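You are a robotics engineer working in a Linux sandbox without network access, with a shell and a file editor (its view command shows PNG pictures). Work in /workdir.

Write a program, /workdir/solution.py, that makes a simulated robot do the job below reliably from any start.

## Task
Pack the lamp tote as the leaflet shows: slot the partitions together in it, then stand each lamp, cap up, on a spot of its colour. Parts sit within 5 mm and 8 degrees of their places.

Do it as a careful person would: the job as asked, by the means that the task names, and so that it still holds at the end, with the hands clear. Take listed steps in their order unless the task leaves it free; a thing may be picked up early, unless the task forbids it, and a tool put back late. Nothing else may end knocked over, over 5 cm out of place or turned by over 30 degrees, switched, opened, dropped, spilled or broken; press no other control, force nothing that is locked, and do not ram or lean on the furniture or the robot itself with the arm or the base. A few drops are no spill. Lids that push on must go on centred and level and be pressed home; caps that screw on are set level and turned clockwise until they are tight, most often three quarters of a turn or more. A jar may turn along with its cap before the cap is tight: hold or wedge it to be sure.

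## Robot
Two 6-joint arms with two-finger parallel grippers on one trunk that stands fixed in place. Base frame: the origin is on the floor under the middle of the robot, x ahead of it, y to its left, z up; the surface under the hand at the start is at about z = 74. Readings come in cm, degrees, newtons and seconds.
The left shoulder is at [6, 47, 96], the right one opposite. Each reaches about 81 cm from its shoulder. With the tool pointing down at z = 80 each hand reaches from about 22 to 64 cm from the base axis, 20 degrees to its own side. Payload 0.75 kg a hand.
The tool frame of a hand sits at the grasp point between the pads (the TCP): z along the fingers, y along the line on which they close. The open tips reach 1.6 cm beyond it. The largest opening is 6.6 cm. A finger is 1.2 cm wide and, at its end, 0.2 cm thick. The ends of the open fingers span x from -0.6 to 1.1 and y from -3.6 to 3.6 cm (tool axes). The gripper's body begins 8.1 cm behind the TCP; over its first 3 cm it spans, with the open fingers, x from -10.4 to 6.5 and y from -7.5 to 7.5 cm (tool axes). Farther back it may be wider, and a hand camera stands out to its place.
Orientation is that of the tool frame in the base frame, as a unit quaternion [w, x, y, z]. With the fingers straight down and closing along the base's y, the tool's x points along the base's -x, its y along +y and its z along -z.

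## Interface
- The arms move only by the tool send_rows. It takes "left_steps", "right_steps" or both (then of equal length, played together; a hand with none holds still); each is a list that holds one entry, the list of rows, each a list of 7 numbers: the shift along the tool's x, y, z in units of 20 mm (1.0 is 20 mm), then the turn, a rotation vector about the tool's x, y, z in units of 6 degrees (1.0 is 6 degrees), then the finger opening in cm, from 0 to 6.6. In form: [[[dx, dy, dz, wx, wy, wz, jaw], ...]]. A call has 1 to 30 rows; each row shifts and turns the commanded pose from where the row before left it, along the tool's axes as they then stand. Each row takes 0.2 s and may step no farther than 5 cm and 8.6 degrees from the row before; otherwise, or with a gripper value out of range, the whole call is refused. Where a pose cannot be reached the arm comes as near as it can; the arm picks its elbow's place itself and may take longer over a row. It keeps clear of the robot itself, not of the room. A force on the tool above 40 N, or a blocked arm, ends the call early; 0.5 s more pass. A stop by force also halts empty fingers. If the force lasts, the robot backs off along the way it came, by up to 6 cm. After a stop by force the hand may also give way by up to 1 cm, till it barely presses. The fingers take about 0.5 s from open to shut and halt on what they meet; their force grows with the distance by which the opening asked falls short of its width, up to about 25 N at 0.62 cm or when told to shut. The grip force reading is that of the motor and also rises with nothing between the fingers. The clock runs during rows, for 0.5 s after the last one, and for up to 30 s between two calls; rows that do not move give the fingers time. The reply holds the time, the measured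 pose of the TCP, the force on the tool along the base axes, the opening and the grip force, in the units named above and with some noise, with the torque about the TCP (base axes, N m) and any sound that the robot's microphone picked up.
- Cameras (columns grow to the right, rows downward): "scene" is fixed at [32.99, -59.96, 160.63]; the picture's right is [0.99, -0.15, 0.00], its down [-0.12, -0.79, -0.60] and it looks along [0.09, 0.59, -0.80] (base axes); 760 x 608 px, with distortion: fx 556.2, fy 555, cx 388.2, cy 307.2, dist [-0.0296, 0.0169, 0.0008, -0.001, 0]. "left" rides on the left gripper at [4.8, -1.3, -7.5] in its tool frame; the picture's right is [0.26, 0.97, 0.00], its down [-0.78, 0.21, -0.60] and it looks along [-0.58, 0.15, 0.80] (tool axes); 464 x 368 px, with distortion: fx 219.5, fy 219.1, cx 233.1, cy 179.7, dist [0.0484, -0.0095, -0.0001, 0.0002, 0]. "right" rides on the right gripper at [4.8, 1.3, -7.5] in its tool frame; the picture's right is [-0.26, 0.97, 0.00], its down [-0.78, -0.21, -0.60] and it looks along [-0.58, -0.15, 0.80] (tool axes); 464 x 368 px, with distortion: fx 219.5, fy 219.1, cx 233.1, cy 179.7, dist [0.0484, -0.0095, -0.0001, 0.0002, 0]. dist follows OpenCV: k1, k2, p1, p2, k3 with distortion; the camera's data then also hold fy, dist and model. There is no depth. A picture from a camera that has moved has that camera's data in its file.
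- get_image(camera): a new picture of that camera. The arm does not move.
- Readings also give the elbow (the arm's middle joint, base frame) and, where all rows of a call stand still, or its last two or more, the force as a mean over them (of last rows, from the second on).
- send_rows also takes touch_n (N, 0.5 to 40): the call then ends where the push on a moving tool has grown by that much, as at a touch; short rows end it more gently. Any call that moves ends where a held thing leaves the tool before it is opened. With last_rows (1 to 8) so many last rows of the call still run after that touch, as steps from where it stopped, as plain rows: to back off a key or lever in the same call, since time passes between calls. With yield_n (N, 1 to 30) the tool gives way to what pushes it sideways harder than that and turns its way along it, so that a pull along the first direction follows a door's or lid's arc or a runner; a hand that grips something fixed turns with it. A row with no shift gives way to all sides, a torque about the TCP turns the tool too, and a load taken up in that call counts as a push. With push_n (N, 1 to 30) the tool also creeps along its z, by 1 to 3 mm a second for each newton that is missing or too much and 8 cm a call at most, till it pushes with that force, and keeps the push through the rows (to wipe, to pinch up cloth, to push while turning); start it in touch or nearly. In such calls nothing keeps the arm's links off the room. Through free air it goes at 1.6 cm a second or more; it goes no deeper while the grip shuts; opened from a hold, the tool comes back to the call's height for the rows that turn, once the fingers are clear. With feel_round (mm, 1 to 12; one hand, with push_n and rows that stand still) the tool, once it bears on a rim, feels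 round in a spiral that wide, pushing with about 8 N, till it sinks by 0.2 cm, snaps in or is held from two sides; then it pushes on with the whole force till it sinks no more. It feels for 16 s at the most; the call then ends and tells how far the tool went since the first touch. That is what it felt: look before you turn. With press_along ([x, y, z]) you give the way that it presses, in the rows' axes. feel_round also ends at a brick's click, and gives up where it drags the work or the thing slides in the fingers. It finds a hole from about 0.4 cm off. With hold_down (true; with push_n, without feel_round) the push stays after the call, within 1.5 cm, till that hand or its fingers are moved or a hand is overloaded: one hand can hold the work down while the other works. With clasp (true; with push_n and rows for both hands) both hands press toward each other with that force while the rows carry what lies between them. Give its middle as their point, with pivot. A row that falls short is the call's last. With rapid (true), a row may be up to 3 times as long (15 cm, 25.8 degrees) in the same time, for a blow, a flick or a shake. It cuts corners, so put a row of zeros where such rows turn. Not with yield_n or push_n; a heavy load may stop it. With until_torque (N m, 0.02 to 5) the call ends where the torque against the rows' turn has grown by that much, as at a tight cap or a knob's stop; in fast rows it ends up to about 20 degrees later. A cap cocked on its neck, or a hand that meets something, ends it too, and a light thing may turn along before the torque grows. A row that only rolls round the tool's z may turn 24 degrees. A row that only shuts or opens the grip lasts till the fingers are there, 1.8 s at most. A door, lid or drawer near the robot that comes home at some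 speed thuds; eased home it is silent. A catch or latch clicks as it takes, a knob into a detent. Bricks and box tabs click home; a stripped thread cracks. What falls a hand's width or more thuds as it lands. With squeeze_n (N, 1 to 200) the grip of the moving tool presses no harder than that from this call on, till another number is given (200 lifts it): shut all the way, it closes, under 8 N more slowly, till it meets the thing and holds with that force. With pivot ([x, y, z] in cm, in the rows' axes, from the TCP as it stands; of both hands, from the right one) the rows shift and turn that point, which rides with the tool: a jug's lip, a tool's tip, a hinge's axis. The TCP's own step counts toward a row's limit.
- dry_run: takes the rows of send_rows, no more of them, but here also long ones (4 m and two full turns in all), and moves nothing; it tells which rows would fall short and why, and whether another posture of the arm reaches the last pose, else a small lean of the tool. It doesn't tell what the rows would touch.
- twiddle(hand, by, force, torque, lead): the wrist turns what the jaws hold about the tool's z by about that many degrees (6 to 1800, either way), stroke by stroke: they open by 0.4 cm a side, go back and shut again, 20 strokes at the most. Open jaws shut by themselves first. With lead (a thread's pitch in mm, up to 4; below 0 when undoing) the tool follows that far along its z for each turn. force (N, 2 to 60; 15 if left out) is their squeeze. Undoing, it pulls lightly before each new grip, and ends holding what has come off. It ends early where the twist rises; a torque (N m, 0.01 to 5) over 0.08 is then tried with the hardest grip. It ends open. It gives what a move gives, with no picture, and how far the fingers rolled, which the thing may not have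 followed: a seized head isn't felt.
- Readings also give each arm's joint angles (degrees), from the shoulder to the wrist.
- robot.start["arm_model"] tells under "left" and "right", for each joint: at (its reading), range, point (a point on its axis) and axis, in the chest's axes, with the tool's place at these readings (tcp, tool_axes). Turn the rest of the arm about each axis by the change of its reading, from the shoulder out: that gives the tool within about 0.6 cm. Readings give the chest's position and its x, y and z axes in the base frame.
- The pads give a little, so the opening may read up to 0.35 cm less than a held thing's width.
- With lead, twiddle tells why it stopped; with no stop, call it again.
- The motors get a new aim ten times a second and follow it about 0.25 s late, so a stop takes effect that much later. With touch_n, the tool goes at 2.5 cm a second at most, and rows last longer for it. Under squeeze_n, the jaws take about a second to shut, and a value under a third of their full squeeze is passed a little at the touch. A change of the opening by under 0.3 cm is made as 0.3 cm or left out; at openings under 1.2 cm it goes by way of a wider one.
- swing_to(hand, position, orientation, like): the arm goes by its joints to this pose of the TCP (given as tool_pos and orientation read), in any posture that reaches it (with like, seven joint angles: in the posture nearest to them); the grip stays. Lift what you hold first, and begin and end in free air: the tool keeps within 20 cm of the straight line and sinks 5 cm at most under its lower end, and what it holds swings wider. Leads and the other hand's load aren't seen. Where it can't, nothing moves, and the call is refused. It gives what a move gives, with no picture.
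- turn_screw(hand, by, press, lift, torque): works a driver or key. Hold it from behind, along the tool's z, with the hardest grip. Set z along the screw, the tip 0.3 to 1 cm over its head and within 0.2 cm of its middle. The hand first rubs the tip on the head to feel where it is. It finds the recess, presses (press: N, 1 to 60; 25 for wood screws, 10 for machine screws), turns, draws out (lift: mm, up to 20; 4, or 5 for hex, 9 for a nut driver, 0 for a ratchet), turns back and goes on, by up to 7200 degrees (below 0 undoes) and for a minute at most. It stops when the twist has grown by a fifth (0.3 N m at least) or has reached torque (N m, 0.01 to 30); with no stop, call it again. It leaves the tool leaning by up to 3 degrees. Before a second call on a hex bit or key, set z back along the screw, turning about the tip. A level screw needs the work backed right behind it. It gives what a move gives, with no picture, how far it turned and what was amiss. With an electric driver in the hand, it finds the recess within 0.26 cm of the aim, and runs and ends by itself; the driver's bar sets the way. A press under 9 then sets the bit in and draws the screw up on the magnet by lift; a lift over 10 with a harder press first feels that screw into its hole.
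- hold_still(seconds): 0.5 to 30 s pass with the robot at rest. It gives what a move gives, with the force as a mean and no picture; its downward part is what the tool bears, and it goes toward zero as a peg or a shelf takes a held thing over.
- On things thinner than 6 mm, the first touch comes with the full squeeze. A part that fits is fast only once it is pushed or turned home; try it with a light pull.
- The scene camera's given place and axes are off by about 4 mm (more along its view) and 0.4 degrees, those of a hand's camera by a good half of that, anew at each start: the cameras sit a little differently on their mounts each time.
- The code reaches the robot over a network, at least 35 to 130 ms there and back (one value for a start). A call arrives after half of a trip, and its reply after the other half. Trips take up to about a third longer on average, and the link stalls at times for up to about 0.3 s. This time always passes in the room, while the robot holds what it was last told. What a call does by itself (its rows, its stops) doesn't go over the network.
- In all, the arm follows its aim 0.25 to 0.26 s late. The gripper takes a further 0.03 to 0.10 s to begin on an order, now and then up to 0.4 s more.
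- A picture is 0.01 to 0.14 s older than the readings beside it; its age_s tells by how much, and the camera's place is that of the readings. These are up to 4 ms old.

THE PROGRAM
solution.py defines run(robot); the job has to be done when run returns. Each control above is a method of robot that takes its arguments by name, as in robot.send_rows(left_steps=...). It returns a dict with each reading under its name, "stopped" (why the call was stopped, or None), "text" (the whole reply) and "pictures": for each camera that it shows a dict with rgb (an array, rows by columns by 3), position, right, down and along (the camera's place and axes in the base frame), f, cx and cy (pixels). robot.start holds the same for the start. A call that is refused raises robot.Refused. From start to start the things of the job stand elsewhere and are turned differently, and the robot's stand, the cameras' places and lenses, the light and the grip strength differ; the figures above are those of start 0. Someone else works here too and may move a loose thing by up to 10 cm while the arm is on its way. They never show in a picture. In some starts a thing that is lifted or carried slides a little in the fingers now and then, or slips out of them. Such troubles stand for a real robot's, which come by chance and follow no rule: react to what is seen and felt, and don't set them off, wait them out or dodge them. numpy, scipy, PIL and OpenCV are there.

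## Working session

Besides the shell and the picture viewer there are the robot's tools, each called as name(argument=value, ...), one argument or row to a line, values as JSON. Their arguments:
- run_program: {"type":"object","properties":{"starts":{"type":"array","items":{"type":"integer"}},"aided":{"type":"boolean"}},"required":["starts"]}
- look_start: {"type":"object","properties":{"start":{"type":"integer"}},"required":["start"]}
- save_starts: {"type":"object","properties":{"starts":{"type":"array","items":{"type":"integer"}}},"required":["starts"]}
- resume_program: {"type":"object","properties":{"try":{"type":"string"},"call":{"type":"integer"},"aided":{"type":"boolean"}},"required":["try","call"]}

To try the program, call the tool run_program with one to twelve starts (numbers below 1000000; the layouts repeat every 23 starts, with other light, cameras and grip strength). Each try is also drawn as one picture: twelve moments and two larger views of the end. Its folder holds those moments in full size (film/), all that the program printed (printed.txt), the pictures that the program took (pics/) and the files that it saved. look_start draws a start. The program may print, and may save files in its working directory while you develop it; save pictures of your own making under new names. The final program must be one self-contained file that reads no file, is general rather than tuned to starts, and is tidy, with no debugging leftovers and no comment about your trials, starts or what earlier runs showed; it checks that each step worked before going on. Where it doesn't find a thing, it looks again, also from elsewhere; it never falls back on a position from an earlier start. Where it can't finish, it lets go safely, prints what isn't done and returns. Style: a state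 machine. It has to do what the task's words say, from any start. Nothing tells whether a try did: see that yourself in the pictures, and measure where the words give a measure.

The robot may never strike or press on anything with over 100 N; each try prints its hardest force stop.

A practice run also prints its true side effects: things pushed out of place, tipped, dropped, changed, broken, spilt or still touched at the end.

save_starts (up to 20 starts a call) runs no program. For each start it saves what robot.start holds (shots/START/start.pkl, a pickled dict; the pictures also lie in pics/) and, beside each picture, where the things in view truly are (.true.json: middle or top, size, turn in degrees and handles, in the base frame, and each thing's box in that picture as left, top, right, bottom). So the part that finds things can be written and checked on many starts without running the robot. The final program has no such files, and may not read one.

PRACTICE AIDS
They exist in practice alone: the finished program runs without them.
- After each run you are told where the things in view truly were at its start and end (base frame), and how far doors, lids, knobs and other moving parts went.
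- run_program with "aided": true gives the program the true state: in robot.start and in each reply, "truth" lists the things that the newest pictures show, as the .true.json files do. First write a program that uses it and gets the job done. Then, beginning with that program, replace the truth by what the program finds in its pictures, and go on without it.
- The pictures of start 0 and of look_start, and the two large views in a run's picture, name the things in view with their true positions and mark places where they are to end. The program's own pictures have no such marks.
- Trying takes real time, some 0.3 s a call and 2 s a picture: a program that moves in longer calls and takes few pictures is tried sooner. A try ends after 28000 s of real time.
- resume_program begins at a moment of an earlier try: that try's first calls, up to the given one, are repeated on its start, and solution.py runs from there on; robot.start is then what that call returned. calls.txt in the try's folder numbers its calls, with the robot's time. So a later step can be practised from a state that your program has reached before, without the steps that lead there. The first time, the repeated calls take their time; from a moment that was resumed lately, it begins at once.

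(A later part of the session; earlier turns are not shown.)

```bash
cd /workdir && cat src/j_plan.py src/h_cell.py
```

```text
# ---------------------------------------------------------------- choosing grips

# A load enters the tote plumb from this far above its place; elsewhere less will do.
TOTE_DEPTH, TABLE_DEPTH = 5.7, 3.0
DETOUR_COST = 3.0


def around_z(T):
    return [pose(turn_z(a * DEG)) @ T for a in range(0, 360, 45)]


class Access:
    """How an arm gets at a thing in some place: its tool goes to place @ turn @ grip."""

    def __init__(self, arm, turn, grip, depth, cost):
        self.arm, self.turn, self.grip, self.depth, self.cost = arm, turn, grip, depth, cost


class Site:
    """A place of a thing as one arm sees it; works out and remembers the access for each grip.

    slack (0 to 1) sets the margins: wide in a plan, narrower as it is carried out.
    """

    def __init__(self, planner, arm, thing, place, base, slack, turns=None):
        self.planner, self.arm, self.shape, self.place, self.slack = planner, arm, thing.shape, place, slack
        self.in_tote = base is planner.tote
        self.depth = TOTE_DEPTH if self.in_tote else TABLE_DEPTH
        self.turns = turns or thing.shape.TURNS
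        self.space = planner.space(without=[thing])
        self.known = {}

    def access(self, grip):
        key = grip.tobytes()
            self.known[key] = self.work_out(grip)

    def options(self):
        """The cost and the access of each grip that the arm has on the thing here, cheapest first."""
        return sorted(((cost + access.cost, access) for grip, cost in self.shape.grips
                       for access in [self.access(grip)] if access), key=first)

    def work_out(self, grip):
        options, best = [], None
        for turn in self.turns:
            T = self.place @ turn @ grip
            q = self.planner.solve(self.arm, T, self.slack)
            if q is not None:
                askew = min((T[2, 1] / 0.13) ** 2, 4 * abs(T[2, 1]) / 0.26)
                steep = 5 * self.in_tote * ramp(-T[2, 2], 0.62, 0.5)
                options.append((self.planner.strain(self.arm, T, q) + askew + steep + self.planner.whim(), turn))
        for strain, turn in sorted(options, key=first):
            if best is not None and strain >= best.cost:
                break
            cost = strain + self.crowding(self.place @ turn @ grip, grip)
            if cost < (np.inf if best is None else best.cost):
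                best = Access(self.arm, turn, grip, self.depth, cost)
        return best

    def crowding(self, T, grip):
        """What the lack of room on the way down to the tool pose T costs; infinite without any."""
        hand, load = hand_balls(self.shape.jaw(self.place)), moved_balls(inv(grip), self.shape.balls())
        least = 0.25 * self.slack
        if self.space.gaps(moved_balls(T, hand)).min() < least:
            return np.inf
        path = self.planner.column(self.arm, T, np.vstack([hand, load]), self.depth, self.slack)
        if path is None:
            return np.inf
        balls = np.array([self.planner.balls(self.arm, q, hand) for q in path])
        gaps = self.space.gaps(balls.reshape(-1, 4)).reshape(len(path), -1).min(0)
        fingers, rest = gaps[:FINGER_BALLS].min(), gaps[FINGER_BALLS:].min()
        for q in path:
            above = self.planner.rig.tool(self.arm.side, q)
            if np.linalg.norm(above[:2, 3] - T[:2, 3]) > 0.1 and self.space.gaps(moved_balls(above, load)).min() < 0:
                return np.inf
        if fingers < least or rest < 0.2 + 2 * least:
            return np.inf
        return 1.5 * ramp(fingers, 0.7, 0.2) + 3 * ramp(fingers, 0.4, 0.1) + 1.5 * ramp(rest, 2.0, 0.6)


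class Planner(Looker):
    """Chooses who takes a thing how, so that it can be put in its place."""

    BACK_OFF = pose(None, -5.0 * UP)

    def __init__(self, robot):
        super().__init__(robot)
        self.clearings = []

    def strain(self, arm, T, q):
        """What a posture costs for coming near the arm's limits."""
        _, shoulder, _, roll, bend, turn = q / DEG
        return (0.6 * ramp(self.stretch(arm, T), 55, 60) ** 2 + 0.3 * (roll / 90) ** 2 + 0.3 * (turn / 120) ** 2
                + ramp(bend, 35, 14) + 0.4 * ramp(shoulder, 63, 69))

    def sites(self, thing, place, base, slack):
        return {arm: Site(self, arm, thing, place, base, slack) for arm in self.arms}

    def direct(self, sources, targets):
        """The cost and the access of the best grip with which one arm can both take and put."""
        best = np.inf, None
        for arm in self.arms:
            for grip, cost in sources[arm].shape.grips:
                if cost >= best[0]:
                    break
                put = targets[arm].access(grip)
                take = put and sources[arm].access(grip)
                if take and cost + take.cost + put.cost < best[0]:
                    best = cost + take.cost + put.cost, take
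        return best

    def indirect(self, thing, sources, targets, lay=True):
        """The like for a grip after which the thing is set down or changes hands on its way."""
        if thing.shape.round:
            options = sorted((option for arm in self.arms for option in sources[arm].options()), key=first)
            for lying, (cost, take) in itertools.product((False, True)[:1 + lay], options[:8]):
                onward = self.relay(take.arm, thing, take.grip, targets, lying)
                if onward:
                    return DETOUR_COST + cost + onward[0], take
            return np.inf, None
        plans = []
        for arm in self.arms:
            holds = [(cost, take.grip) for cost, take in sources[arm].options()]
            found = holds and self.meeting(arm, thing, holds, self.puts(targets[self.other(arm)]), 1.3)
            if found:
                plans.append((DETOUR_COST + found[0], sources[arm].access(found[1])))
        return min(plans, key=first, default=(np.inf, None))

    def towing(self, thing):
        """Access to a partition that is too far off to be lifted, and the twist that draws its holder nearer."""
        holder, options = thing.base, []
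        home, inside = holder.T, self.contents(holder)
        room = self.space(0, without=[holder] + inside)
        body = np.vstack([holder.shape.balls()] + [moved_balls(t.T, t.shape.balls()) for t in inside])
        for arm in self.arms:
            site = Site(self, arm, thing, self.where(thing), holder, 0.5, thing.shape.LEANS)
            takes = site.options()[:12]
            for far, turn in itertools.product((2, 3, 4), (0, -8, 8, -16, 16)) if takes else []:
                way = np.r_[turn * DEG * UP, far * unit((arm.chain.shoulder - home[:3, 3]) * [1, 1, 0])]
                if min(room.gaps(moved_balls(twisted(home, way * t), body)).min() for t in (0.5, 1)) > 0.7:
                    holder.T = twisted(home, way)
                    after = Site(self, arm, thing, self.where(thing), holder, 1.0)
                    holder.T = home
                    options += [(cost + end.cost + 0.1 * far + 0.02 * abs(turn), take, way)
                                for cost, take in takes for end in [after.access(take.grip)] if end]
        return min(options, key=first, default=(0, None, None))[1:]

    def find_clearings(self, shun=()):
        """List places on the bare mat, far from those to shun, with the room around; the handiest first."""
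        known = self.mat & (self.space(0).gaps(np.c_[TABLE, np.tile([TABLE_Z + 1, 0], (len(TABLE), 1))]) > 0.5)
        shape = len(np.unique(TABLE[:, 0])), -1
        room = 0.8 * cv2.distanceTransform(np.pad(known.reshape(shape), 1).astype(np.uint8), cv2.DIST_L2, 5)[1:-1, 1:-1]
        room = room.ravel()
        far = np.max([np.linalg.norm(TABLE - arm.chain.shoulder[:2], axis=1) for arm in self.arms], axis=0)
        cost = np.where(room > 3.6, ramp(far, 54, 80) * 3 + 1.5 * ramp(room, 6.5, 3.6), np.inf)
        for xy in shun:
            cost[np.linalg.norm(TABLE - xy, axis=1) < 15] = np.inf
        self.clearings = []
        while np.isfinite(cost.min()) and len(self.clearings) < 40:
            k = cost.argmin()
            self.clearings.append((TABLE[k], room[k]))
            cost[np.linalg.norm(TABLE - TABLE[k], axis=1) < 3] = np.inf

    def rests(self, arm, thing, grip, postures):
        """The clearings at which the arm can set a thing down in one of these postures: the sites and the access."""
        space = self.space(0, without=[thing])
        for (xy, _), posture in itertools.product(self.clearings, postures):
            place = flat_pose(*xy, 0) @ posture
            if space.gaps(moved_balls(place, thing.shape.balls())).min() > 0.9:
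                sites = self.sites(thing, place, None, 1.0)
                put = sites[arm].access(grip)
                if put:
                    yield sites, put

    def relay(self, arm, thing, grip, targets, lying=False):
        """Cost, place and access for setting a lamp down where it can be taken on toward its spot."""
        postures = around_z(thing.shape.fallen(thing.shape.LYING)) if lying else [np.eye(4)]
        for sites, put in itertools.islice(self.rests(arm, thing, grip, postures), 30):
            cost = (self.indirect(thing, sites, targets, False) if lying else self.direct(sites, targets))[0]
            if np.isfinite(cost):
                return cost + put.cost, sites[arm].place, put
        return None

    def aside(self, arm, thing, grip):
        """The like for a thing that is just to be set down."""
        for sites, put in self.rests(arm, thing, grip, around_z(np.eye(4))[:1 if thing.shape.round else 8]):
            return put.cost, sites[arm].place, put
        return None

    def obstacle(self, spots):
        """The nearest lamp that stands close by one of these spots and can be set aside, with the access to it."""
        self.find_clearings(spots)
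        lamps = [(cdist([thing.T[:2, 3]], spots).min(), thing) for thing in self.contents(None) if thing.shape.round]
        for far, thing in sorted(lamps, key=first):
            for site in self.sites(thing, thing.T, None, 0.5).values() if 1 < far < 14 else []:
                for _, take in site.options()[:4]:
                    if self.aside(take.arm, thing, take.grip):
                        return thing, take
        return None, None

    def hands_apart(self, shape, one, other):
        """The least gap between two hands that come to these grips of a thing, or leave them."""
        hand = hand_balls(shape.JAW)
        a, b = (np.vstack([moved_balls(grip @ pose(None, -back * UP), hand) for back in (0, 2.5)])
                for grip in (one, other))
        return (cdist(a[:, :3], b[:, :3]) - a[:, 3:] - b[:, 3]).min()

    def puts(self, target):
        """Costs and grips with which a partition can be put in a site, whichever way round."""
        return [(cost, turn @ put.grip) for cost, put in target.options() for turn in target.shape.TURNS]

    def meeting(self, giver, thing, holds, others, apart):
        """The best way to hand a partition over, given each hand's choice of (cost, grip).

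        Returns the cost, the two grips and the pose in the air, or None.
        """
        if not others:
            return None
        costs, bodies = zip(*[(np.array([cost for cost, _ in grips]), [apply(grip, -12 * UP) for _, grip in grips])
                              for grips in (holds, others)])
        pairs = np.argwhere(cdist(*bodies) > 14.5)
        pairs = pairs[np.argsort(costs[0][pairs[:, 0]] + costs[1][pairs[:, 1]])]
        roomy = ((i, j) for i, j in pairs if self.hands_apart(thing.shape, holds[i][1], others[j][1]) > apart)
        for i, j in itertools.islice(roomy, 60):
            found = self.air_pose(thing, {giver: holds[i][1], self.other(giver): others[j][1]})
            if found:
                return costs[0][i] + costs[1][j] + found[0], holds[i][1], others[j][1], found[1]
        return None

    def pass_on(self, giver, thing, targets):
        """The meeting that takes a held partition on: to the hand that puts it in, or there and back for a new grip."""
        taker, hold = self.other(giver), [(0, inv(giver.hold))]
        found = self.meeting(giver, thing, hold, self.puts(targets[taker]), 0.9)
        if found:
            return found
        free = [(cost, turn @ grip) for grip, cost in thing.shape.grips for turn in thing.shape.TURNS
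                if self.hands_apart(thing.shape, hold[0][1], turn @ grip) > 1.3]
        back = free and self.meeting(taker, thing, free, self.puts(targets[giver]), 1.3)
        return self.meeting(giver, thing, hold, [(0, back[1])], 0.9) if back else None

    def air_pose(self, thing, grips):
        """Cost and pose of a thing that both arms hold with ease, if possible over bare mat."""
        places = [(xy, ramp(room, 8, 3.6)) for xy, room in self.clearings[:5]] + [((34, 0), 2.0)]
        options = []
        for (xy, risk), yaw, pitch in itertools.product(places, (60, 90, 120, 240, 270, 300), (-30, -15, 0, 15, 30)):
            T = pose(turn_z(yaw * DEG) @ turn_y(pitch * DEG), [*xy, 0])
            parts = np.vstack([thing.shape.balls()] + [moved_balls(grip, hand_balls(thing.shape.JAW))
                                                       for grip in grips.values()])
            T[2, 3] = TRAVEL_Z + 1.6 - (apply(T, parts[:, :3])[:, 2] - parts[:, 3]).min()
            near, back = ({arm: self.solve(arm, T @ grip @ way) for arm, grip in grips.items()}
                          for way in (np.eye(4), self.BACK_OFF))
            if all(near[arm] is not None and back[arm] is not None for arm in grips):
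                strain = sum(self.strain(arm, T @ grips[arm], near[arm]) for arm in grips)
                options.append((risk + strain, T, near, back))
        space, hand = self.space(TRAVEL_Z), hand_balls(thing.shape.JAW)
        for cost, T, *postures in sorted(options, key=first):
            a, b = (np.vstack([self.balls(arm, q[arm], hand) for q in postures]) for arm in grips)
            if space.gaps(np.vstack([a, b])).min() > 1.5 and Space(0, balls=a).gaps(b).min() > 0.8:
                return cost, T
        return None


# ---------------------------------------------------------------- moving about

# How far from the shoulder the wrist is sent by choice, and at need.
REACH, FULL_REACH = 59.6, 60.35
# Hands and loads travel above this level, over the caps of all lamps wherever they may stand.
TRAVEL_Z = TABLE_Z + 9.0
STAND = box(np.eye(4), (-40, -62, 0), (18.8, 62, 83.4))
# The far side of the table is kept out of until the leaflet, the one tall thing, has been found.
UNSEEN = box(np.eye(4), (60, -60, 0), (110, 60, 102))


class Thing:
    """A body with its pose T: in the room, or in the frame of the base that it stands in."""

    def __init__(self, shape, T, base=None, cov=None):
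        self.shape, self.T, self.base, self.cov = shape, T, base, cov
        self.doubted = False


class Mover:
    """Plans and makes the arms' moves among the things that are known."""

    def __init__(self, robot):
        self.robot = robot
        self.rig = Rig(robot.start)
        self.arms = [Arm(robot, self.rig, side) for side in SIDES]
        self.tote = Thing(TOTE, None)
        self.things = []
        self.rng = np.random.default_rng(1)
        self.troubles = 0

    def whim(self):
        """A random cost that grows as troubles repeat, so that a retry goes about things differently."""
        return 0.5 * (self.troubles - 1) * self.rng.random() if self.troubles > 1 else 0

    def other(self, arm):
        return self.arms[arm is self.arms[0]]

    def where(self, thing):
        for arm in self.arms:
            if arm.load is thing:
                return arm.T @ arm.hold
        if thing is self.tote:
            return self.rig.tote
        return thing.T if thing.base is None else self.where(thing.base) @ thing.T

    def resting(self):
        return [thing for thing in self.things if all(thing is not arm.load for arm in self.arms)]

    def hand(self, arm):
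        """The balls of the gripper and of its load, in the tool's frame."""
        balls = hand_balls(max(arm.width, arm.jaw))
        return balls if arm.load is None else np.vstack([balls, moved_balls(arm.hold, arm.load.shape.balls())])

    def balls(self, arm, q, hand):
        return arm_balls(arm.chain, self.rig.tool(arm.side, q), q, hand)

    def space(self, level=TABLE_Z, without=(), arm=None):
        """The room with the things at rest and, where given, an arm as it stands."""
        boxes, posts = [STAND], []
        if not any(thing.shape is LEAFLET for thing in self.things):
            boxes.append(UNSEEN)
        for thing in self.resting():
            if thing not in without:
                (posts if thing.shape.round else boxes).extend(thing.shape.boxes(self.where(thing)))
        balls = () if arm is None else self.balls(arm, arm.q, self.hand(arm)) + [0, 0, 0, 1.0]
        return Space(level, boxes, posts, balls)

    def gap(self, arm, space, path, hand):
        return min(space.gaps(np.vstack([self.balls(arm, q, hand) for q in path[k:k + 8]])).min()
                   for k in range(0, len(path), 8))

    def solve(self, arm, T, slack=1.0):
        """Motor angles for the tool pose, or None near a limit of the arm; slack (0 to 1) says how near."""
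        q, margin = self.rig.motors(arm.side, T), (1 + 3 * slack) * DEG
        if q is None or q[4] < 10 * DEG + margin or self.stretch(arm, T) > FULL_REACH + slack * (REACH - FULL_REACH):
            return None
        in_range = ((q > arm.chain.low + margin) & (q < arm.chain.high - margin)).all()
        return q if in_range and own_gap(arm.chain, q) > slack - 0.6 else None

    def wrist(self, arm, T):
        """The way from the shoulder to the wrist."""
        return T[:3, 3] - arm.chain.hand * T[:3, 2] - arm.chain.shoulder - self.rig.errors(arm.side)[2, 3:]

    def stretch(self, arm, T):
        return np.linalg.norm(self.wrist(arm, T))

    def drawn_in(self, arm, T, reach):
        """T, shifted level toward the shoulder as far as it takes to be in reach."""
        w = self.wrist(arm, T)
        far = np.hypot(w[0], w[1]) - np.sqrt(max(reach ** 2 - w[2] ** 2, 1.0))
        return shifted(T, -max(far, 0) * unit(w * [1, 1, 0]))

    def ascent(self, arm, T, hand, straight):
        """Tool poses from T up to the travel level: plumb at first, then leaning in where the arm runs out."""
        rise = max(TRAVEL_Z + 0.6 - (apply(T, hand[:, :3])[:, 2] - hand[:, 3]).min(), straight)
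        reach = max(REACH - 0.05, self.stretch(arm, shifted(T, straight * UP)))
        return [shifted(T, h * UP) if h <= straight else self.drawn_in(arm, shifted(T, h * UP), reach)
                for h in np.linspace(0, rise, int(np.ceil(rise)) + 1)]

    def column(self, arm, T, hand, straight, slack=0.0):
        """The motor angles of such an ascent, or None if it is beyond the arm."""
        path = [self.solve(arm, above, slack) for above in self.ascent(arm, T, hand, straight)]
        if any(q is None for q in path) or abs(np.diff(path, axis=0)).max(initial=0) > 10 * DEG:
            return None
        return path

    def line(self, arm, a, b, step):
        """Motor angles from a (left out) to b, so close that no part of the hand steps farther."""
        A, B = arm.chain.fk(a), arm.chain.fk(b)
        span = max(np.linalg.norm(B[:3, 3] - A[:3, 3]), abs(b - a) @ [30, 25, 20, 10, 12, 12])
        n = max(1, int(np.ceil(span / step)))
        return [a + (b - a) * (k + 1) / n for k in range(n)]

    def detours(self, arm, q):
        """Postures above q, nearer to the shoulder or drawn back along the tool, that a route may pass through."""
        T, out = self.rig.tool(arm.side, q), [q]
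        above = [self.drawn_in(arm, shifted(T, rise * UP), reach)
                 for rise, reach in ((2.5, 59), (7, 56), (12, 48), (14, 38))]
        for via in (self.solve(arm, tool) for tool in above + [T @ pose(None, -9 * UP)]):
            if via is not None and abs(via - q).max() < 100 * DEG:
                out.append(via)
        return out

    def route(self, arm, goal, start=None):
        """Corners of a free way to the motor angles goal above the travel level, or None."""
        start = arm.q if start is None else start
        hand, space = self.hand(arm), self.space(TRAVEL_Z, arm=self.other(arm))

        def room(path):
            return min(self.gap(arm, space, path, hand), 2.2 + min(own_gap(arm.chain, q) for q in path))

        def free(a, b):
            least = min(need[0] if a is start else 1.5, need[1] if b is goal else 1.5)
            return room(self.line(arm, a, b, 2.5)) >= least

        need = [min(1.5, room([q]) - 0.15) for q in (start, goal)]
        if need[1] < -0.6:
            return None
        ups = [a for a in self.detours(arm, start) if a is start or free(start, a)]
        downs = [b for b in self.detours(arm, goal) if b is goal or free(b, goal)]
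        pairs = sorted(itertools.product(range(len(ups)), range(len(downs))), key=sum)
        for i, j in pairs:
            if free(ups[i], downs[j]):
                return [ups[i]] * (i > 0) + [downs[j]] * (j > 0) + [goal]
        for _ in range(60):
            a, b = ups[self.rng.integers(len(ups))], downs[self.rng.integers(len(downs))]
            via = (a + b) / 2 + self.rng.normal(size=6) * [20, 15, 15, 15, 15, 30] * DEG - [0, 0.3, 0, 0, 0, 0]
            if self.solve(arm, self.rig.tool(arm.side, via)) is not None and via[4] > 14 * DEG \
                    and free(a, via) and free(via, b):
                return [a] * (a is not start) + [via] + [b] * (b is not goal) + [goal]
        return None

    def travel(self, arm, column):
        """Go to the last of these motor angles, with the other arm out of the way of all of them."""
        other = self.other(arm)
        beside = Space(0, balls=self.balls(other, other.q, self.hand(other)))
        corners = None if self.gap(arm, beside, column, self.hand(arm)) < 2.5 else self.route(arm, column[-1])
        if corners is None:
            self.park(other)
        self.run(arm, corners or self.route(arm, column[-1]))

    def run(self, arm, corners):
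        if corners is None:
            raise Trouble('there is no free way for the %s arm' % arm.side)
        path, last = [], arm.q
        for q in corners:
            path += self.line(arm, last, q, 4.0 if arm.load is None else 3.0)
            last = q
        ease = [(arm.q * 2 + path[0]) / 3] + path[:-1]
        if not arm.follow(ease + [(ease[-1] + path[-1] * 2) / 3, path[-1]]):
            raise Trouble('the %s arm was stopped: %s' % (arm.side, arm.stopped))

    def park(self, arm):
        side = np.sign(arm.chain.shoulder[1])
        goal = self.solve(arm, pose(tool_axes(0, 0), [34, 50 * side, 102]))
        corners = self.route(arm, goal)
        if corners is not None and abs(goal - arm.q).max() > 3 * DEG:
            self.run(arm, corners)

    def vantages(self, arm, target, distances, cost, keep_out=()):
        """Free postures with the target in clear sight, cheapest first.

        cost rates the direction of sight and the distance; keep_out lists further balls to avoid.
        """
        seat = self.rig.seat(arm.side)
        ray = seat[:3, :3] @ turn_x(13 * DEG) @ UP
        away = target - arm.chain.shoulder
        options = []
        for turn, tilt, roll, distance in itertools.product(
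                (-50, -25, 0, 25, 50), (-20, 0, 20, 40, 55), (-90, -45, 0, 45, 90), distances):
            R = tool_axes(np.arctan2(away[1], away[0]) + turn * DEG, tilt * DEG) @ turn_z(roll * DEG)
            sight = R @ ray
            T = pose(R, target - distance * sight - R @ seat[:3, 3])
            q = self.solve(arm, T) if T[2, 3] > TRAVEL_Z + 2 else None
            if q is not None:
                options.append((cost(sight, distance) + 0.15 * np.linalg.norm(q - arm.q) + self.whim(), q))
        hand, space = self.hand(arm), self.space(TRAVEL_Z - 1.0, arm=self.other(arm))
        space.balls = np.vstack([space.balls, np.reshape(keep_out, (-1, 4))])
        for _, q in sorted(options, key=first):
            eye = self.rig.camera(arm.side, q)[:3, 3]
            beam = np.c_[eye + (target - eye) * np.linspace(0, 0.7, 10)[:, None], np.linspace(0, 1.5, 10)]
            if self.gap(arm, space, [q], hand) > 1.5 and Space(0, balls=space.balls).gaps(beam).min() > 0:
                yield q
```

```bash
cd /workdir && sed -n 374,420p runs/028_start2009/log.txt | cut -c1-240; cat dev/show.py | head -40; python dev/show.py 028_start2009 148 149 150 151 152 153 154 157 158
```

```text
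   packed ye 0.03/0.1 ye 0.13/0.1 gr 0.23/0.1 bl 0.19/0.1 sh 0.09/0.5 sh 0.16/0.3 sh 0.24/0.5 sh 0.10/0.3 re 0.06/0.2 bl 0.13/0.1 gr 0.19/0.0 lo 0.20/0.9 re 0.23/0.2
CHOOSE t=855 call=399 cpu=40
FETCH t=855 call=399 cpu=41 white lamp [38.35 18.4  74.01] right x 0.0 z 6.2 tilt 50 flip 0 lean 0 cost 0.99 goal [11.4   2.85]
   v146 right tote None 0/0
   v146 confirms ['white ', 'white '] missing []
   v147 right tote None 0/0
   v147 confirms ['white '] missing []
   settle 0.24 -> 0.14 in 2
   settle 0.34 -> 0.19 in 1
   grip right (0, 24) width 2.45 force 20.6
   v[148] load True 30/34 slid [ 0.07  1.26 -0.09  0.06  0.01 -0.09] w 2.45 est-true [-0.17 -0.06  0.02] dyaw 0.0 tilt 1.7/1
CARRY t=886 call=411 cpu=42
INSERT t=886 call=411 cpu=42 right x 0.2 z 6.3 tilt 51 flip 0 lean 0 cost 0.49
   v149 left tote True 128/136 [ 0.01 -0.03  0.08 -0.03  0.02 -0.01] jumps 0 est-true [-0.22  0.02  0.  ] dyaw 0.0 tilt 0.0/0
   v150 right tote None 24/30
   v[149, 150] load True 56/83 slid [ 0.22 -0.6  -0.29 -0.16 -0.02  0.06] w 2.45 est-true [-0.27  0.07  0.18] dyaw 0.0 tilt 3.1/3
   settle 1.11 -> 1.08 in 6
   lower False off [ 1.42  0.53 -2.43 -0.35  0.28  1.42] F [2.0, -3.8, 22.1]
>>> Trouble in insert: the white lamp does not go in
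RECOVER t=930 call=427 cpu=43
CARRY t=937 call=431 cpu=43
INSERT t=937 call=431 cpu=43 right x 0.0 z 6.2 tilt 51 flip 0 lean 0 cost 0.43
   v151 left tote True 119/142 [-0.05 -0.03 -1.75 -0.48 -0.56  0.01] jumps 0 est-true [-0.17  0.48  0.  ] dyaw 0.4 tilt 0.0/0
   v152 right tote True 70/90 [-0.01 -0.   -0.19 -0.03 -0.03 -0.  ] jumps 0 est-true [-0.18  0.46  0.  ] dyaw 0.3 tilt 0.0/0
   v[151, 152] load True 58/90 slid [-0.26 -8.99  0.31  0.02  0.02  0.08] w 2.45 est-true [-0.35  0.2   0.04] dyaw 0.0 tilt 8.0/10
   settle 1.58 -> 1.44 in 6
   lower False off [ 0.6   0.59 -1.93 -0.29  0.68  1.43] F [-5.5, -9.1, 23.8]
>>> Trouble in insert: the white lamp does not go in
RECOVER t=962 call=444 cpu=43
CARRY t=969 call=448 cpu=43
INSERT t=969 call=448 cpu=43 right x -0.0 z 6.3 tilt 42 flip 0 lean 0 cost 0.54
   v153 left tote True 121/148 [ 0.01 -0.02 -0.    0.    0.   -0.01] jumps 1 est-true [-0.27  0.08  0.  ] dyaw -0.7 tilt 0.0/0
   v154 right tote True 90/108 [-0.   -0.01  0.03  0.01 -0.03 -0.01] jumps 1 est-true [-0.27  0.08  0.  ] dyaw -0.6 tilt 0.0/0
   v[153, 154] load True 59/92 slid [-0.54 -0.47  0.48 -0.06  0.05  0.13] w 2.45 est-true [-0.48  0.13 -0.09] dyaw 0.0 tilt 3.2/7
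CARRY t=975 call=452 cpu=44
INSERT t=975 call=452 cpu=44 right x -0.1 z 6.4 tilt 41 flip 0 lean 0 cost 0.74
   v155 left tote True 135/144 [ 0.01 -0.03  0.04  0.02  0.01 -0.01] jumps 1 est-true [-0.26  0.08  0.  ] dyaw -0.6 tilt 0.0/0
   v156 right tote True 104/117 [-0.02 -0.02 -0.    0.01 -0.   -0.01] jumps 1 est-true [-0.26  0.08  0.  ] dyaw -0.6 tilt 0.0/0
   v[155, 156] load True 58/90 slid [-0.04 -1.26  0.04  0.04  0.01  0.  ] w 2.45 est-true [-0.5   0.08 -0.13] dyaw 0.0 tilt 2.9/6
   settle 1.10 -> 0.13 in 6
   lower True off [ 0.61 -0.18 -0.06  0.27  0.48 -0.17] F [3.8, 1.1, 2.8]
   lower True off [ 0.42 -0.18 -0.11  0.16  0.26  0.04] F [-10.3, -5.3, 3.9]
   v157 left tote True 102/119 [-0.02 -0.02 -0.79 -0.3  -0.01  0.  ] jumps 1 est-true [-0.2  0.1  0. ] dyaw -0.2 tilt 0.0/0
   v158 right tote True 130/149 [-0.04 -0.02 -0.43 -0.01 -0.01  0.01] jumps 1 est-true [-0.21  0.08  0.  ] dyaw -0.5 tilt 0.0/0
   v[157, 158] load True 28/37 slid [ 0.33 -9.18 -0.41  0.36 -0.06 -0.66] w 2.45 est-true [-0.17 -0.04  0.23] dyaw 0.0 tilt 9.3/5
>>> Trouble in insert: the white lamp does not go in
RECOVER t=1002 call=467 cpu=45
import sys; sys.path.insert(0,'/workdir/dev')
from lib import *
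r=Replay(int(sys.argv[1]) if sys.argv[1].isdigit() else sys.argv[1]); ns=sys.argv[2:]
sc=1.4 if len(ns)<=4 else 1.0
ims=[r.show(int(n.rstrip('+')),sc,n.endswith('+')) for n in ns]
h,w=368*sc,464*sc
mont([cv2.resize(i,(int(w),int(h))) for i in ims],'/workdir/tmp/a.png',2 if len(ns)<=4 else 3,1)
```

```bash
cd /workdir && cat src/d_shapes.py
```

```text
# ---------------------------------------------------------------- shapes

PITCH = 5.7
# A hand takes things at this distance from its tool point, toward the fingertips.
PAD = 0.8


def grip_at(point, tilt, flipped):
    """The tool's pose with the pads at a point and the fingers leaning toward x."""
    R = tool_axes(0, tilt * DEG, flipped)
    return pose(R, np.array(point) - PAD * R[:, 2])


class Shape:
    """What all bodies offer: boxes that cover them, marks of colour, and an outline as seen from an eye."""

    round, hides_itself = False, True

    def jaw(self, _):
        """How wide the fingers open for it in some pose."""
        return self.JAW


class Tote(Shape):
    """Origin under its middle, x along its length toward the white spots."""

    name = 'tote'
    HALF = np.array([14.55, 6.0])
    HEIGHT, WALL, FLOOR, SPOT = 5.4, 0.38, 0.4, 1.39

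    def spot(self, colour, row):
        return np.array([(colour - 2) * PITCH, row * PITCH / 2, self.FLOOR + 0.06])

    def marks(self):
        rim = np.array([out * (far - 0.2) + along * half * t + UP * self.HEIGHT
                        for out, along, far, half in self.sides() for t in (-0.8, 0, 0.8)])
        spots = [(name, np.array([self.spot(k, row) + [d, 0, 0] for row, d in grid((-1, 1), (-0.6, 0.6))]))
                 for k, name in enumerate(COLOURS)]
        return [('plain', rim)] + spots

    def sides(self):
        for axis, sign in itertools.product((0, 1), (-1, 1)):
            yield np.eye(3)[axis] * sign, np.eye(3)[1 - axis], self.HALF[axis], self.HALF[1 - axis]

    def boxes(self, T):
        walls = []
        for out, along, far, half in self.sides():
            a, b = out * (far - self.WALL) - along * half, out * far + along * half + UP * self.HEIGHT
            walls.append(box(T, np.minimum(a, b), np.maximum(a, b)))
        return walls + [box(T, (x - 0.3, -0.55, 0), (x + 0.3, 0.55, self.HEIGHT)) for x in (-13.9, 13.9)]

    def outline(self, eye):
        edges = Outline()
        top = UP * self.HEIGHT
        for out, along, far, half in self.sides():
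            a, b = out * far - along * (half - 0.5), out * far + along * (half - 0.5)
            facing = (eye @ out - far) / np.linalg.norm(eye - out * far - along * (eye @ along))
            if facing > 0.12:
                edges.line(a + top, b + top, -out, BRIGHT, 0.6)
                edges.line(a, b, UP, NOT_MAT, 1.0)
            elif facing < 0.02:
                edges.line(a + top, b + top, -out, NOT_MAT)
            if facing < -0.1:
                edges.line(a + top - out * self.WALL, b + top - out * self.WALL, out, BRIGHT, 0.6)
        for corner in grid((-1, 1), (-1, 1)):
            beyond = eye[:2] * corner - self.HALF
            if beyond.max() > 0.5 and beyond.min() < 0:
                foot = np.r_[corner * self.HALF, 0]
                edges.line(foot + 0.8 * UP, foot + top - 0.4 * UP, np.r_[-corner, 0], NOT_MAT, 0.6)
        ring = np.array([heading(a) for a in np.arange(20) * np.pi / 10])
        for colour, row in itertools.product(range(5), (-1, 1)):
            edges.points(self.spot(colour, row) + self.SPOT * ring, np.cross(UP, ring), -ring,
                         BRIGHT if COLOURS[colour] == 'white' else PAINT[colour], 0.3)
        return edges


class Plate(Shape):
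    """A partition.  Origin in the middle of its lower edge, x along it."""

    hides_itself = False
    HALF_THICK, HEIGHT = 0.15, 5.0
    JAW, SQUEEZE, HELD, DRIFT = 2.2, 200, (0.1, 0.6), 0.0
    TURNS = [np.eye(4), pose(turn_z(np.pi))]
    # To draw its holder nearer, the fingers may lean it and so gain reach; leaning, it cannot be lifted out.
    LEANS = [turn @ pose(None, 3.5 * UP) @ pose(turn_x(a * DEG)) @ pose(None, -3.5 * UP)
             for turn in TURNS for a in range(-16, 17, 4)]

    def __init__(self, name, length, slots, slots_up):
        self.name, self.half, self.slots = name, length / 2, slots if slots_up else []
        rim = [(-self.half, 0), (self.half, 0), (self.half, 4.2), (self.half - 0.35, 5)]
        for s in sorted(slots, reverse=True):
            rim += [(s + 0.58, 5), (s + 0.22, 4.2), (s + 0.22, 2.5), (s - 0.22, 2.5), (s - 0.22, 4.2), (s - 0.58, 5)]
        rim += [(0.35 - self.half, 5), (-self.half, 4.2)]
        self.rim = np.array([[x, 0, z] for x, z in rim] if slots_up else [[x, 0, 5 - z] for x, z in rim[::-1]], float)

    def boxes(self, T):
        return [box(T, (-self.half, -self.HALF_THICK, 0), (self.half, self.HALF_THICK, self.HEIGHT))]

    def balls(self):
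        along = np.linspace(0.4 - self.half, self.half - 0.4, int(self.half * 1.5))
        return grid(along, [0], [0.4, 2.5, 4.6], [0.4])

    def grips(self):
        """Ways to take it by its faces, from the upper edge, with what each costs, cheapest first."""
        along = [x for x in np.arange(-12.6, 12.7, 0.6 if self.half < 10 else 1.2)
                 if abs(x) < self.half - 0.6 and all(abs(x - s) > 1.1 for s in self.slots)]
        return sorted(((grip_at((x, 0, self.HEIGHT - depth), tilt, flipped),
                        (tilt / 35) ** 2 + (x / 12) ** 2 + 1.5 - depth + 0.3 * flipped)
                       for x, depth, tilt, flipped in itertools.product(along, (1.5, 1.0), range(0, 61, 10), (0, 1))),
                      key=lambda grip: grip[1])

    def entry(self, grip):
        """Poses, from its place, through which it goes in, and after which of them to look.

        The long one has little play lengthwise: its far end goes in first and feels for the wall.
        """
        if not self.slots:
            return [(pose(None, h * UP), check)
                    for h, check in ((5.5, False), (4.0, True), (2.0, False), (-0.05, True))]
        far = -np.sign(grip[0, 3] + 1e-6)
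        return [(pose(turn_y(far * dip / (2 * self.half)), [far * shift, 0, h]), check) for shift, h, dip, check in
                ((-0.15, 5.5, 0, True), (-0.15, 4.75, 1.4, True), (0.22, 4.75, 1.4, False), (0.2, 4.0, 0, True),
                 (0.05, 2.2, 0, False), (0, -0.05, 0, True))]

    def marks(self):
        return [('card', grid(np.linspace(0.7 - self.half, self.half - 0.7, 7), [0], [1.7, 4.0]))]

    def outline(self, eye):
        edges = Outline()
        across = np.array([0.0, 1, 0])
        for a, b in zip(self.rim, np.roll(self.rim, -1, 0)):
            out = unit(np.cross(across, b - a))
            in_slot = abs(a[0]) < self.half - 1 and min(a[2], b[2]) > 0.5 and max(a[2], b[2]) < 4.5
            if in_slot and abs(eye[0] - a[0]) > 0.5 * abs(eye[1]):
                continue
            for side in (-1, 1):
                if (eye[1] * side > self.HALF_THICK) != (out @ (eye - a) > 0):
                    face = across * side * self.HALF_THICK
                    edges.line(a + face, b + face, -out - across * side, BROWN, 0.8 if in_slot else 0.4, 0.35)
        return edges


class Holder(Shape):
    """The wooden foot in which partitions stand at first, with those that are still in it."""

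    BASE, TOP = 0.8, 2.2

    def __init__(self, name, half, seats, plate):
        self.name, self.half, self.plate = name, np.array(half), plate
        self.seats = [pose(None, [0, y, self.BASE]) for y in seats]

    def boxes(self, T):
        rails = [box(T @ seat, (1 - self.half[0], y - 0.3, 0), (self.half[0] - 1, y + 0.3, self.TOP - self.BASE))
                 for seat in self.seats for y in (-0.52, 0.52)]
        return rails + [box(T, np.r_[-self.half, 0], np.r_[self.half, self.BASE])]

    def balls(self):
        return grid(*(np.linspace(0.4 - half, half - 0.4, int(half * 1.5)) for half in self.half), [0.5], [0.5])

    def marks(self):
        inner, outer = self.half - 0.7, self.half + 1.2
        corners = grid((-1, 1), (-1, 1))
        return [('card', np.c_[grid((-1, 0, 1), (-1, 0, 1)) * inner, np.full(9, self.BASE)]),
                ('mat', np.c_[corners * outer, np.zeros(4)])]

    def outline(self, eye):
        edges = Outline()
        for axis, sign in itertools.product((0, 1), (-1, 1)):
            out, along = np.eye(3)[axis] * sign, np.eye(3)[1 - axis] * (self.half[1 - axis] - 0.3)
            facing = eye @ out > self.half[axis]
            middle = out * self.half[axis] + UP * (0 if facing else self.BASE)
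            edges.line(middle - along, middle + along, UP if facing else -out, BROWN, 0.9 if facing else 0.4)
        return edges


class Group(Shape):
    """Several bodies, each with its pose in a common frame, seen as one."""

    def __init__(self, members):
        self.members = members

    def boxes(self, T):
        return [b for shape, local in self.members for b in shape.boxes(T @ local)]

    def marks(self):
        return [(kind, apply(local, M)) for shape, local in self.members for kind, M in shape.marks()]

    def outline(self, eye):
        edges = Outline()
        for shape, local in self.members:
            S = shape.outline(apply(inv(local), eye)).table()
            edges.rows.append(np.hstack([apply(local, S[:, :3]), S[:, 3:6] @ local[:3, :3].T,
                                         S[:, 6:9] @ local[:3, :3].T, S[:, 9:]]))
        return edges


class Lamp(Shape):
    """Origin in the middle of its face, z toward the cap."""

    round, hides_itself = True, False
    GLASS = np.array([[0, 2.0], [0.15, 2.21], [0.5, 2.44], [1.0, 2.49], [1.6, 2.44], [2.5, 2.19], [3.7, 1.8],
                      [5.0, 1.34]])
    CAP, NECK, SHOULDER, HEIGHT, SEAL = 1.32, 5.04, 7.25, 7.7, 1.11
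    JAW, SQUEEZE, HELD = 4.2, 24, (1.9, 3.0)
    # As it is lowered and let go it strays away from the shoulder by about this much.
    DRIFT = 0.1
    TURNS = [pose(turn_z(a * DEG)) for a in range(0, 360, 15)]
    # On its side it rests on the glass and on the cap, with its axis this many degrees from upright.
    LYING = 101

    def __init__(self, colour):
        self.colour, self.name = colour, COLOURS[colour] + ' lamp'
        self.z = np.r_[np.linspace(0, 1.6, 160, endpoint=False), np.linspace(1.6, 5.0, 160)]
        profile = PchipInterpolator(*self.GLASS.T)
        self.r, self.slope = profile(self.z), profile(self.z, 1)

    def boxes(self, T):
        return [box(T, (-r, -r, a), (r, r, b)) for a, b, r in
                ((0, 2.3, 2.5), (2.3, 3.6, 2.2), (3.6, self.NECK, 1.8), (self.NECK, self.HEIGHT, self.CAP))]

    def balls(self):
        ring = [np.r_[1.45 * heading(a)[:2], 1.05, 1.05] for a in np.arange(10) * np.pi / 5]
        return np.array(ring + [[0, 0, 3.2, 2.0], [0, 0, 6.3, 1.4]])

    def grips(self):
        """Ways to take it by the cap, with what each costs, cheapest first; the steep ones suit a fallen lamp."""
        ways = [(tilt, 0) for tilt in range(0, 61, 10)] + [(tilt, 0.4) for tilt in range(60, 136, 15)]
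        return sorted(((grip_at((0, 0, 6.25), tilt, flipped) @ pose(None, -back * UP),
                        (min(tilt, 60) / 35) ** 2 + (tilt > 40) + max(tilt - 60, 0) / 15 + back + 0.5 * flipped)
                       for (tilt, back), flipped in itertools.product(ways, (0, 1))), key=lambda grip: grip[1])

    def jaw(self, T):
        return self.JAW if T[2, 2] > 0.5 else self.JAW - 0.7

    def lowest(self, T):
        return T[2, 3] + (self.z * T[2, 2] - self.r * np.hypot(T[0, 2], T[1, 2])).min()

    def fallen(self, tilt):
        """Its pose when it leans toward x by so many degrees, with the glass on the ground at the origin."""
        R = turn_y(tilt * DEG)
        return pose(R, [-1.6 * R[0, 2], 0, -self.lowest(pose(R))])

    def entry(self, _):
        return [(pose(None, h * UP), check) for h, check in ((5.5, False), (3.2, False), (-0.05, True))]

    def marks(self):
        return [(COLOURS[self.colour], np.array([[1.7, 0, 1], [-1.7, 0, 1], [0, 1.7, 1], [0, -1.7, 1], [0, 0, 2.5]])),
                ('plain', np.array([[0, 0, 6.0], [0, 0, 7.2]])), ('mat', grid((-2.8, 2.8), (-2.8, 2.8), [0]))]

    def glass(self, eye):
        """Points of the glass that face an eye and are not behind the cap."""
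        k, angle = grid(np.arange(60, 300, 34), np.arange(12) * np.pi / 6).T
        k, radial = k.astype(int), np.array([heading(a) for a in angle])
        P = radial * self.r[k, None] + np.outer(self.z[k], UP)
        facing = (unit(radial - np.outer(self.slope[k], UP)) * unit(eye - P)).sum(1) > 0.2
        return P[facing & ~hidden(eye, P, self.boxes(np.eye(4))[-1:])]

    def side_marks(self):
        return [(COLOURS[self.colour], np.array([[0, 1.6, 1], [0, -1.6, 1], [0, 0, 0.7], [0, 0, 2.4], [0, 0, 3.8]])),
                ('plain', np.array([[0, 0, 5.8], [0, 0, 6.4], [0, 0, 7.0]])), ('mat', grid([0], (-2.6, 2.6), [6.2]))]

    def outline(self, eye):
        edges = Outline()
        far = max(np.hypot(eye[0], eye[1]), 1e-3)
        toward = np.array([eye[0], eye[1], 0]) / far if far > 1e-3 else heading(0)
        aside = np.cross(UP, toward)

        def around(cosine, side):
            return np.outer(cosine, toward) + np.outer(side * np.sqrt(1 - cosine ** 2), aside)

        paint = PAINT[self.colour]
        grazing = (self.r + self.slope * (eye[2] - self.z)) / far
        rising = 1 if eye[2] < 0 else -1
        fine = np.interp(np.linspace(-1, 1, 60), grazing[::rising], self.z[::rising])
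        z = np.unique(np.r_[fine, self.z[abs(grazing) < 1]])
        cosine = np.clip(np.interp(z, self.z, grazing), -1, 1)
        for side in (-1, 1):
            radial = around(cosine, side)
            P = radial * np.interp(z, self.z, self.r)[:, None] + np.outer(z, UP)
            way = np.r_[0, np.cumsum(np.linalg.norm(np.diff(P, axis=0), axis=1))]
            k = np.unique(np.searchsorted(way, np.arange(0.15, way[-1], 0.3)))
            normal = unit(radial[k] - np.outer(np.interp(z[k], self.z, self.slope), UP))
            behind = np.linalg.norm(np.cross(unit(eye - P[k]), UP * 6.2 - P[k]), axis=1) < self.CAP + 0.25
            free = ~behind | (z[k] > 4) & (eye[2] - 6 < far)
            if free.any():
                edges.points(P[k][free], unit(np.cross(normal, eye - P[k]))[free], -normal[free], paint, 0.4)
            if far > max(3.0, 0.5 * abs(eye[2] - 6)):
                flank = around(np.array([self.CAP / far]), side)[0]
                foot = self.CAP * flank
                edges.line(foot + 5.6 * UP, foot + self.SHOULDER * UP, -flank, NOT_MAT, 0.7, 0.3)
        ring = np.array([heading(a) for a in np.arange(20) * np.pi / 10])
        if eye[2] > self.SHOULDER + 0.25 * far:
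            seen = ring[ring @ toward * far > -1.2 * (eye[2] - self.SHOULDER)]
            edges.points(self.SEAL * seen + self.SHOULDER * UP, np.cross(UP, seen), seen, BRIGHT, 0.6)
        rim = ring[(ring @ toward * far > grazing[0] * far) == (eye[2] > 0)]
        if len(rim):
            edges.points(self.r[0] * rim, np.cross(UP, rim), UP - 0.5 * rim, paint, 0.6)
        front = ring[ring @ toward * far > max(0.5 * far, 3)]
        if len(front) and COLOURS[self.colour] != 'white':
            edges.points(self.CAP * front + self.NECK * UP, np.cross(UP, front), front - UP, paint, 0.6)
        return edges


class Leaflet(Shape):
    """The leaning board.  Origin in the middle of its lower edge, x away from the robot."""

    name = 'leaflet'
    HALF, LENGTH = 21.05, 30.3
    BOARD = pose(turn_y(30 * DEG), [0, 0, 0.3])

    def boxes(self, T):
        return [box(T @ self.BOARD, (0, -self.HALF, 0), (0.5, self.HALF, self.LENGTH)),
                box(T, (0, -self.HALF, 0), (20, self.HALF, 0.3))]

    def marks(self):
        along = np.linspace(-19, 19, 9)
        border = np.vstack([grid([0], along, [0.8]), grid([0], (-20, 20), (4, 8, 14, 20)),
                            grid([0], along[1::2], [24])])
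        return [('white', apply(self.BOARD, border)),
                ('mat', np.vstack([grid([-1.8], along, [0]), grid((1, 4), (-23, 23), [0])]))]

    def outline(self, eye):
        edges = Outline()
        a, b = apply(self.BOARD, grid([0], (-self.HALF, self.HALF), [0]))
        edges.line(a, b, self.BOARD[:3, 2], BRIGHT, 1.0, 1.0)
        for foot in (a, b):
            if (eye[1] - foot[1]) * foot[1] < 0:
                edges.line(foot, foot + 7 * self.BOARD[:3, 2], -foot * [0, 1, 0], BRIGHT, 1.0)
        return edges


TOTE, LEAFLET = Tote(), Leaflet()
LONG = Plate('long partition', 28.0, [PITCH * (k - 1.5) for k in range(4)], True)
SHORT = Plate('short partition', 11.0, [0.0], False)
HOLDERS = [Holder('narrow holder', (9, 2.5), [0], LONG), Holder('wide holder', (5, 8), [-6, -2, 2, 6], SHORT)]
LAMPS = [Lamp(k) for k in range(len(COLOURS))]
```

View /workdir/tmp/a.png

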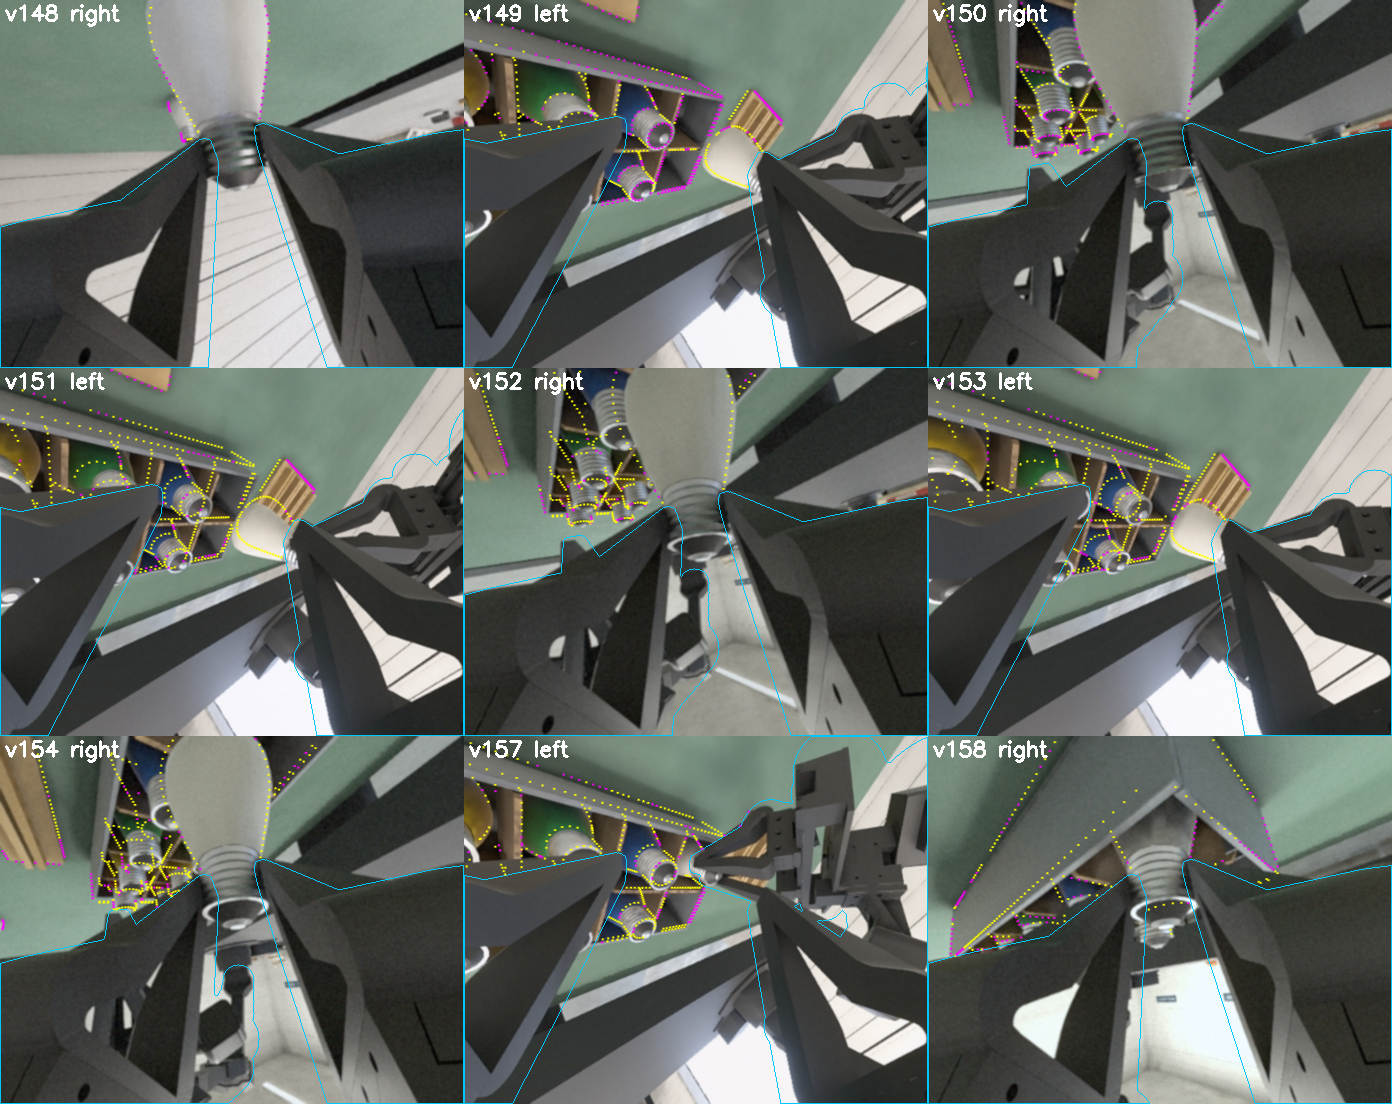

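```bash
cd /workdir && sed -n 410,470p runs/028_start2009/calls.txt | cut -c1-200; ls runs/028_start2009 | head -20; cat dev/dbg.py | tail -30 | cut -c1-260; grep -h "settle" runs/02[68]*/log.txt | awk '{print $4}' | sort -n | tail -30 | tr '\n' ' '
```

```text
410 885.7 s send_rows
411 885.8 s get_image
412 892.9 s send_rows
413 899.5 s send_rows
414 901.0 s send_rows
415 907.7 s send_rows
416 909.7 s send_rows
417 909.8 s get_image
418 909.9 s get_image
419 912.9 s send_rows
420 914.8 s send_rows
421 916.9 s send_rows
422 918.9 s send_rows
423 920.9 s send_rows
424 922.9 s send_rows
425 924.9 s send_rows
426 927.5 s send_rows
427 930.0 s send_rows
428 930.9 s swing_to
429 933.0 s send_rows
430 934.0 s swing_to
431 937.0 s send_rows
432 939.6 s send_rows
433 942.0 s send_rows
434 942.1 s get_image
435 942.2 s get_image
436 945.3 s send_rows
437 947.3 s send_rows
438 949.3 s send_rows
439 951.3 s send_rows
440 953.3 s send_rows
441 955.2 s send_rows
442 957.3 s send_rows
443 959.8 s send_rows
444 962.4 s send_rows
445 963.2 s swing_to
446 965.4 s send_rows
447 966.3 s swing_to
448 969.3 s send_rows
449 972.1 s send_rows
450 974.6 s send_rows
451 974.6 s get_image
452 974.8 s get_image
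453 978.4 s send_rows
454 981.1 s send_rows
455 981.2 s get_image
456 981.3 s get_image
457 984.3 s send_rows
458 986.3 s send_rows
459 988.3 s send_rows
460 990.3 s send_rows
461 992.3 s send_rows
462 994.3 s send_rows
463 996.3 s send_rows
464 998.9 s send_rows
465 1001.9 s send_rows
466 1002.0 s get_image
467 1002.0 s get_image
468 1003.1 s swing_to
469 1005.3 s send_rows
470 1006.1 s swing_to
calls.txt
film
film.png
follow.pkl
log.txt
pics
printed.txt
solution.py
start.pkl
views.pkl
_wrap(Job, 'lower', lambda J, r, arm, P: _log('   lower', r, 'off', (lambda x: np.r_[P[:3, :3].T @ x[:3] / DEG, P[:3, :3].T @ x[3:]])(twist_between(P, J.where(arm.load))), 'F', _S['reply'][arm.side + '_contact_force']))
_wrap(Looker, 'add_lamp', lambda J, r, vs, lamp, g: _log('   v%s add_lamp' % [v.n for v in vs], lamp.name, len(g), lamp not in J.missing(), _truth(lamp, J.where(J.things[-1]))))
_wrap(Looker, 'recheck', lambda J, r, vs: _log('   packed', ' '.join('%s %.2f/%.1f' % (t.shape.name[:2], *min(g.error(t.T) for s in STEPS for g in s if g.shape is t.shape)) for t in J.contents(J.tote))))
def _acc(t):
    G = t.grip; p = apply(G, PAD * UP)
    return '%s x %.1f z %.1f tilt %.0f flip %d lean %.0f cost %.2f' % (t.arm.side, p[0], p[2], np.degrees(np.arccos(-G[2, 2])), G[1, 1] < 0, np.degrees(np.arccos(min(1, t.turn[2, 2]))), t.cost)
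def _enter(name):
    def before(J):
        _log('%s t=%.0f call=%d cpu=%.0f' % (name.upper(), _S['clock'], _S['calls'], time.process_time()), *((J.thing.shape.name, J.where(J.thing)[:3, 3], _acc(J.take), 'goal', J.goal and J.goal.T[:2, 3]) if name == 'fetch' else (_acc(J.put),) if name == 'inse
    return before
for _n in _STATES if '_STATES' in globals() else ('calibrate', 'survey', 'choose', 'fetch', 'tow', 'carry', 'set_down', 'hand_over', 'insert', 'recover', 'search', 'inspect', 'finish'):
    if hasattr(Job, _n): _wrap(Job, _n, before=_enter(_n))
_print = print
def print(*a, **k):
    _print(*a, **k)
    if 'file' not in k: _print('>>>', *a, file=_LOG)
def run(robot):
    pickle.dump({k: v for k, v in robot.start.items()}, open('start.pkl', 'wb'))
    J = Job(_Robot(robot))
    try:
        J.execute()
    except Exception:
        import traceback; print(traceback.format_exc())
    print('calls', _S['calls'], 'pics', _S['pics'], 'clock', _S['clock'], 'cpu %.0f' % time.process_time())
    for t in J.things: _log(t.shape.name, J.where(t)[:3, 3], flat_of(J.where(t))[2] / DEG)

_FOL = open('follow.pkl', 'wb')
def _fb(a, path, learn=True): _S['fb'] = (a.q.copy(), None if a.order is None else a.order.copy(), a.lean.copy(), a.trim.copy(), _S['clock'])
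def _fa(a, r, path, learn=True): pickle.dump((a.side, _S['fb'], np.array(path), a.order, a.q.copy(), learn, a.load is not None, _S['clock']), _FOL); _FOL.flush()
_wrap(Arm, 'follow', _fa, _fb)
0.25 0.25 0.25 0.25 0.25 0.25 0.25 0.26 0.26 0.26 0.26 0.27 0.27 0.27 0.27 0.27 0.28 0.28 0.28 0.29 0.29 0.29 0.30 0.33 0.34 0.39 0.58 0.78 1.08 1.44 
```

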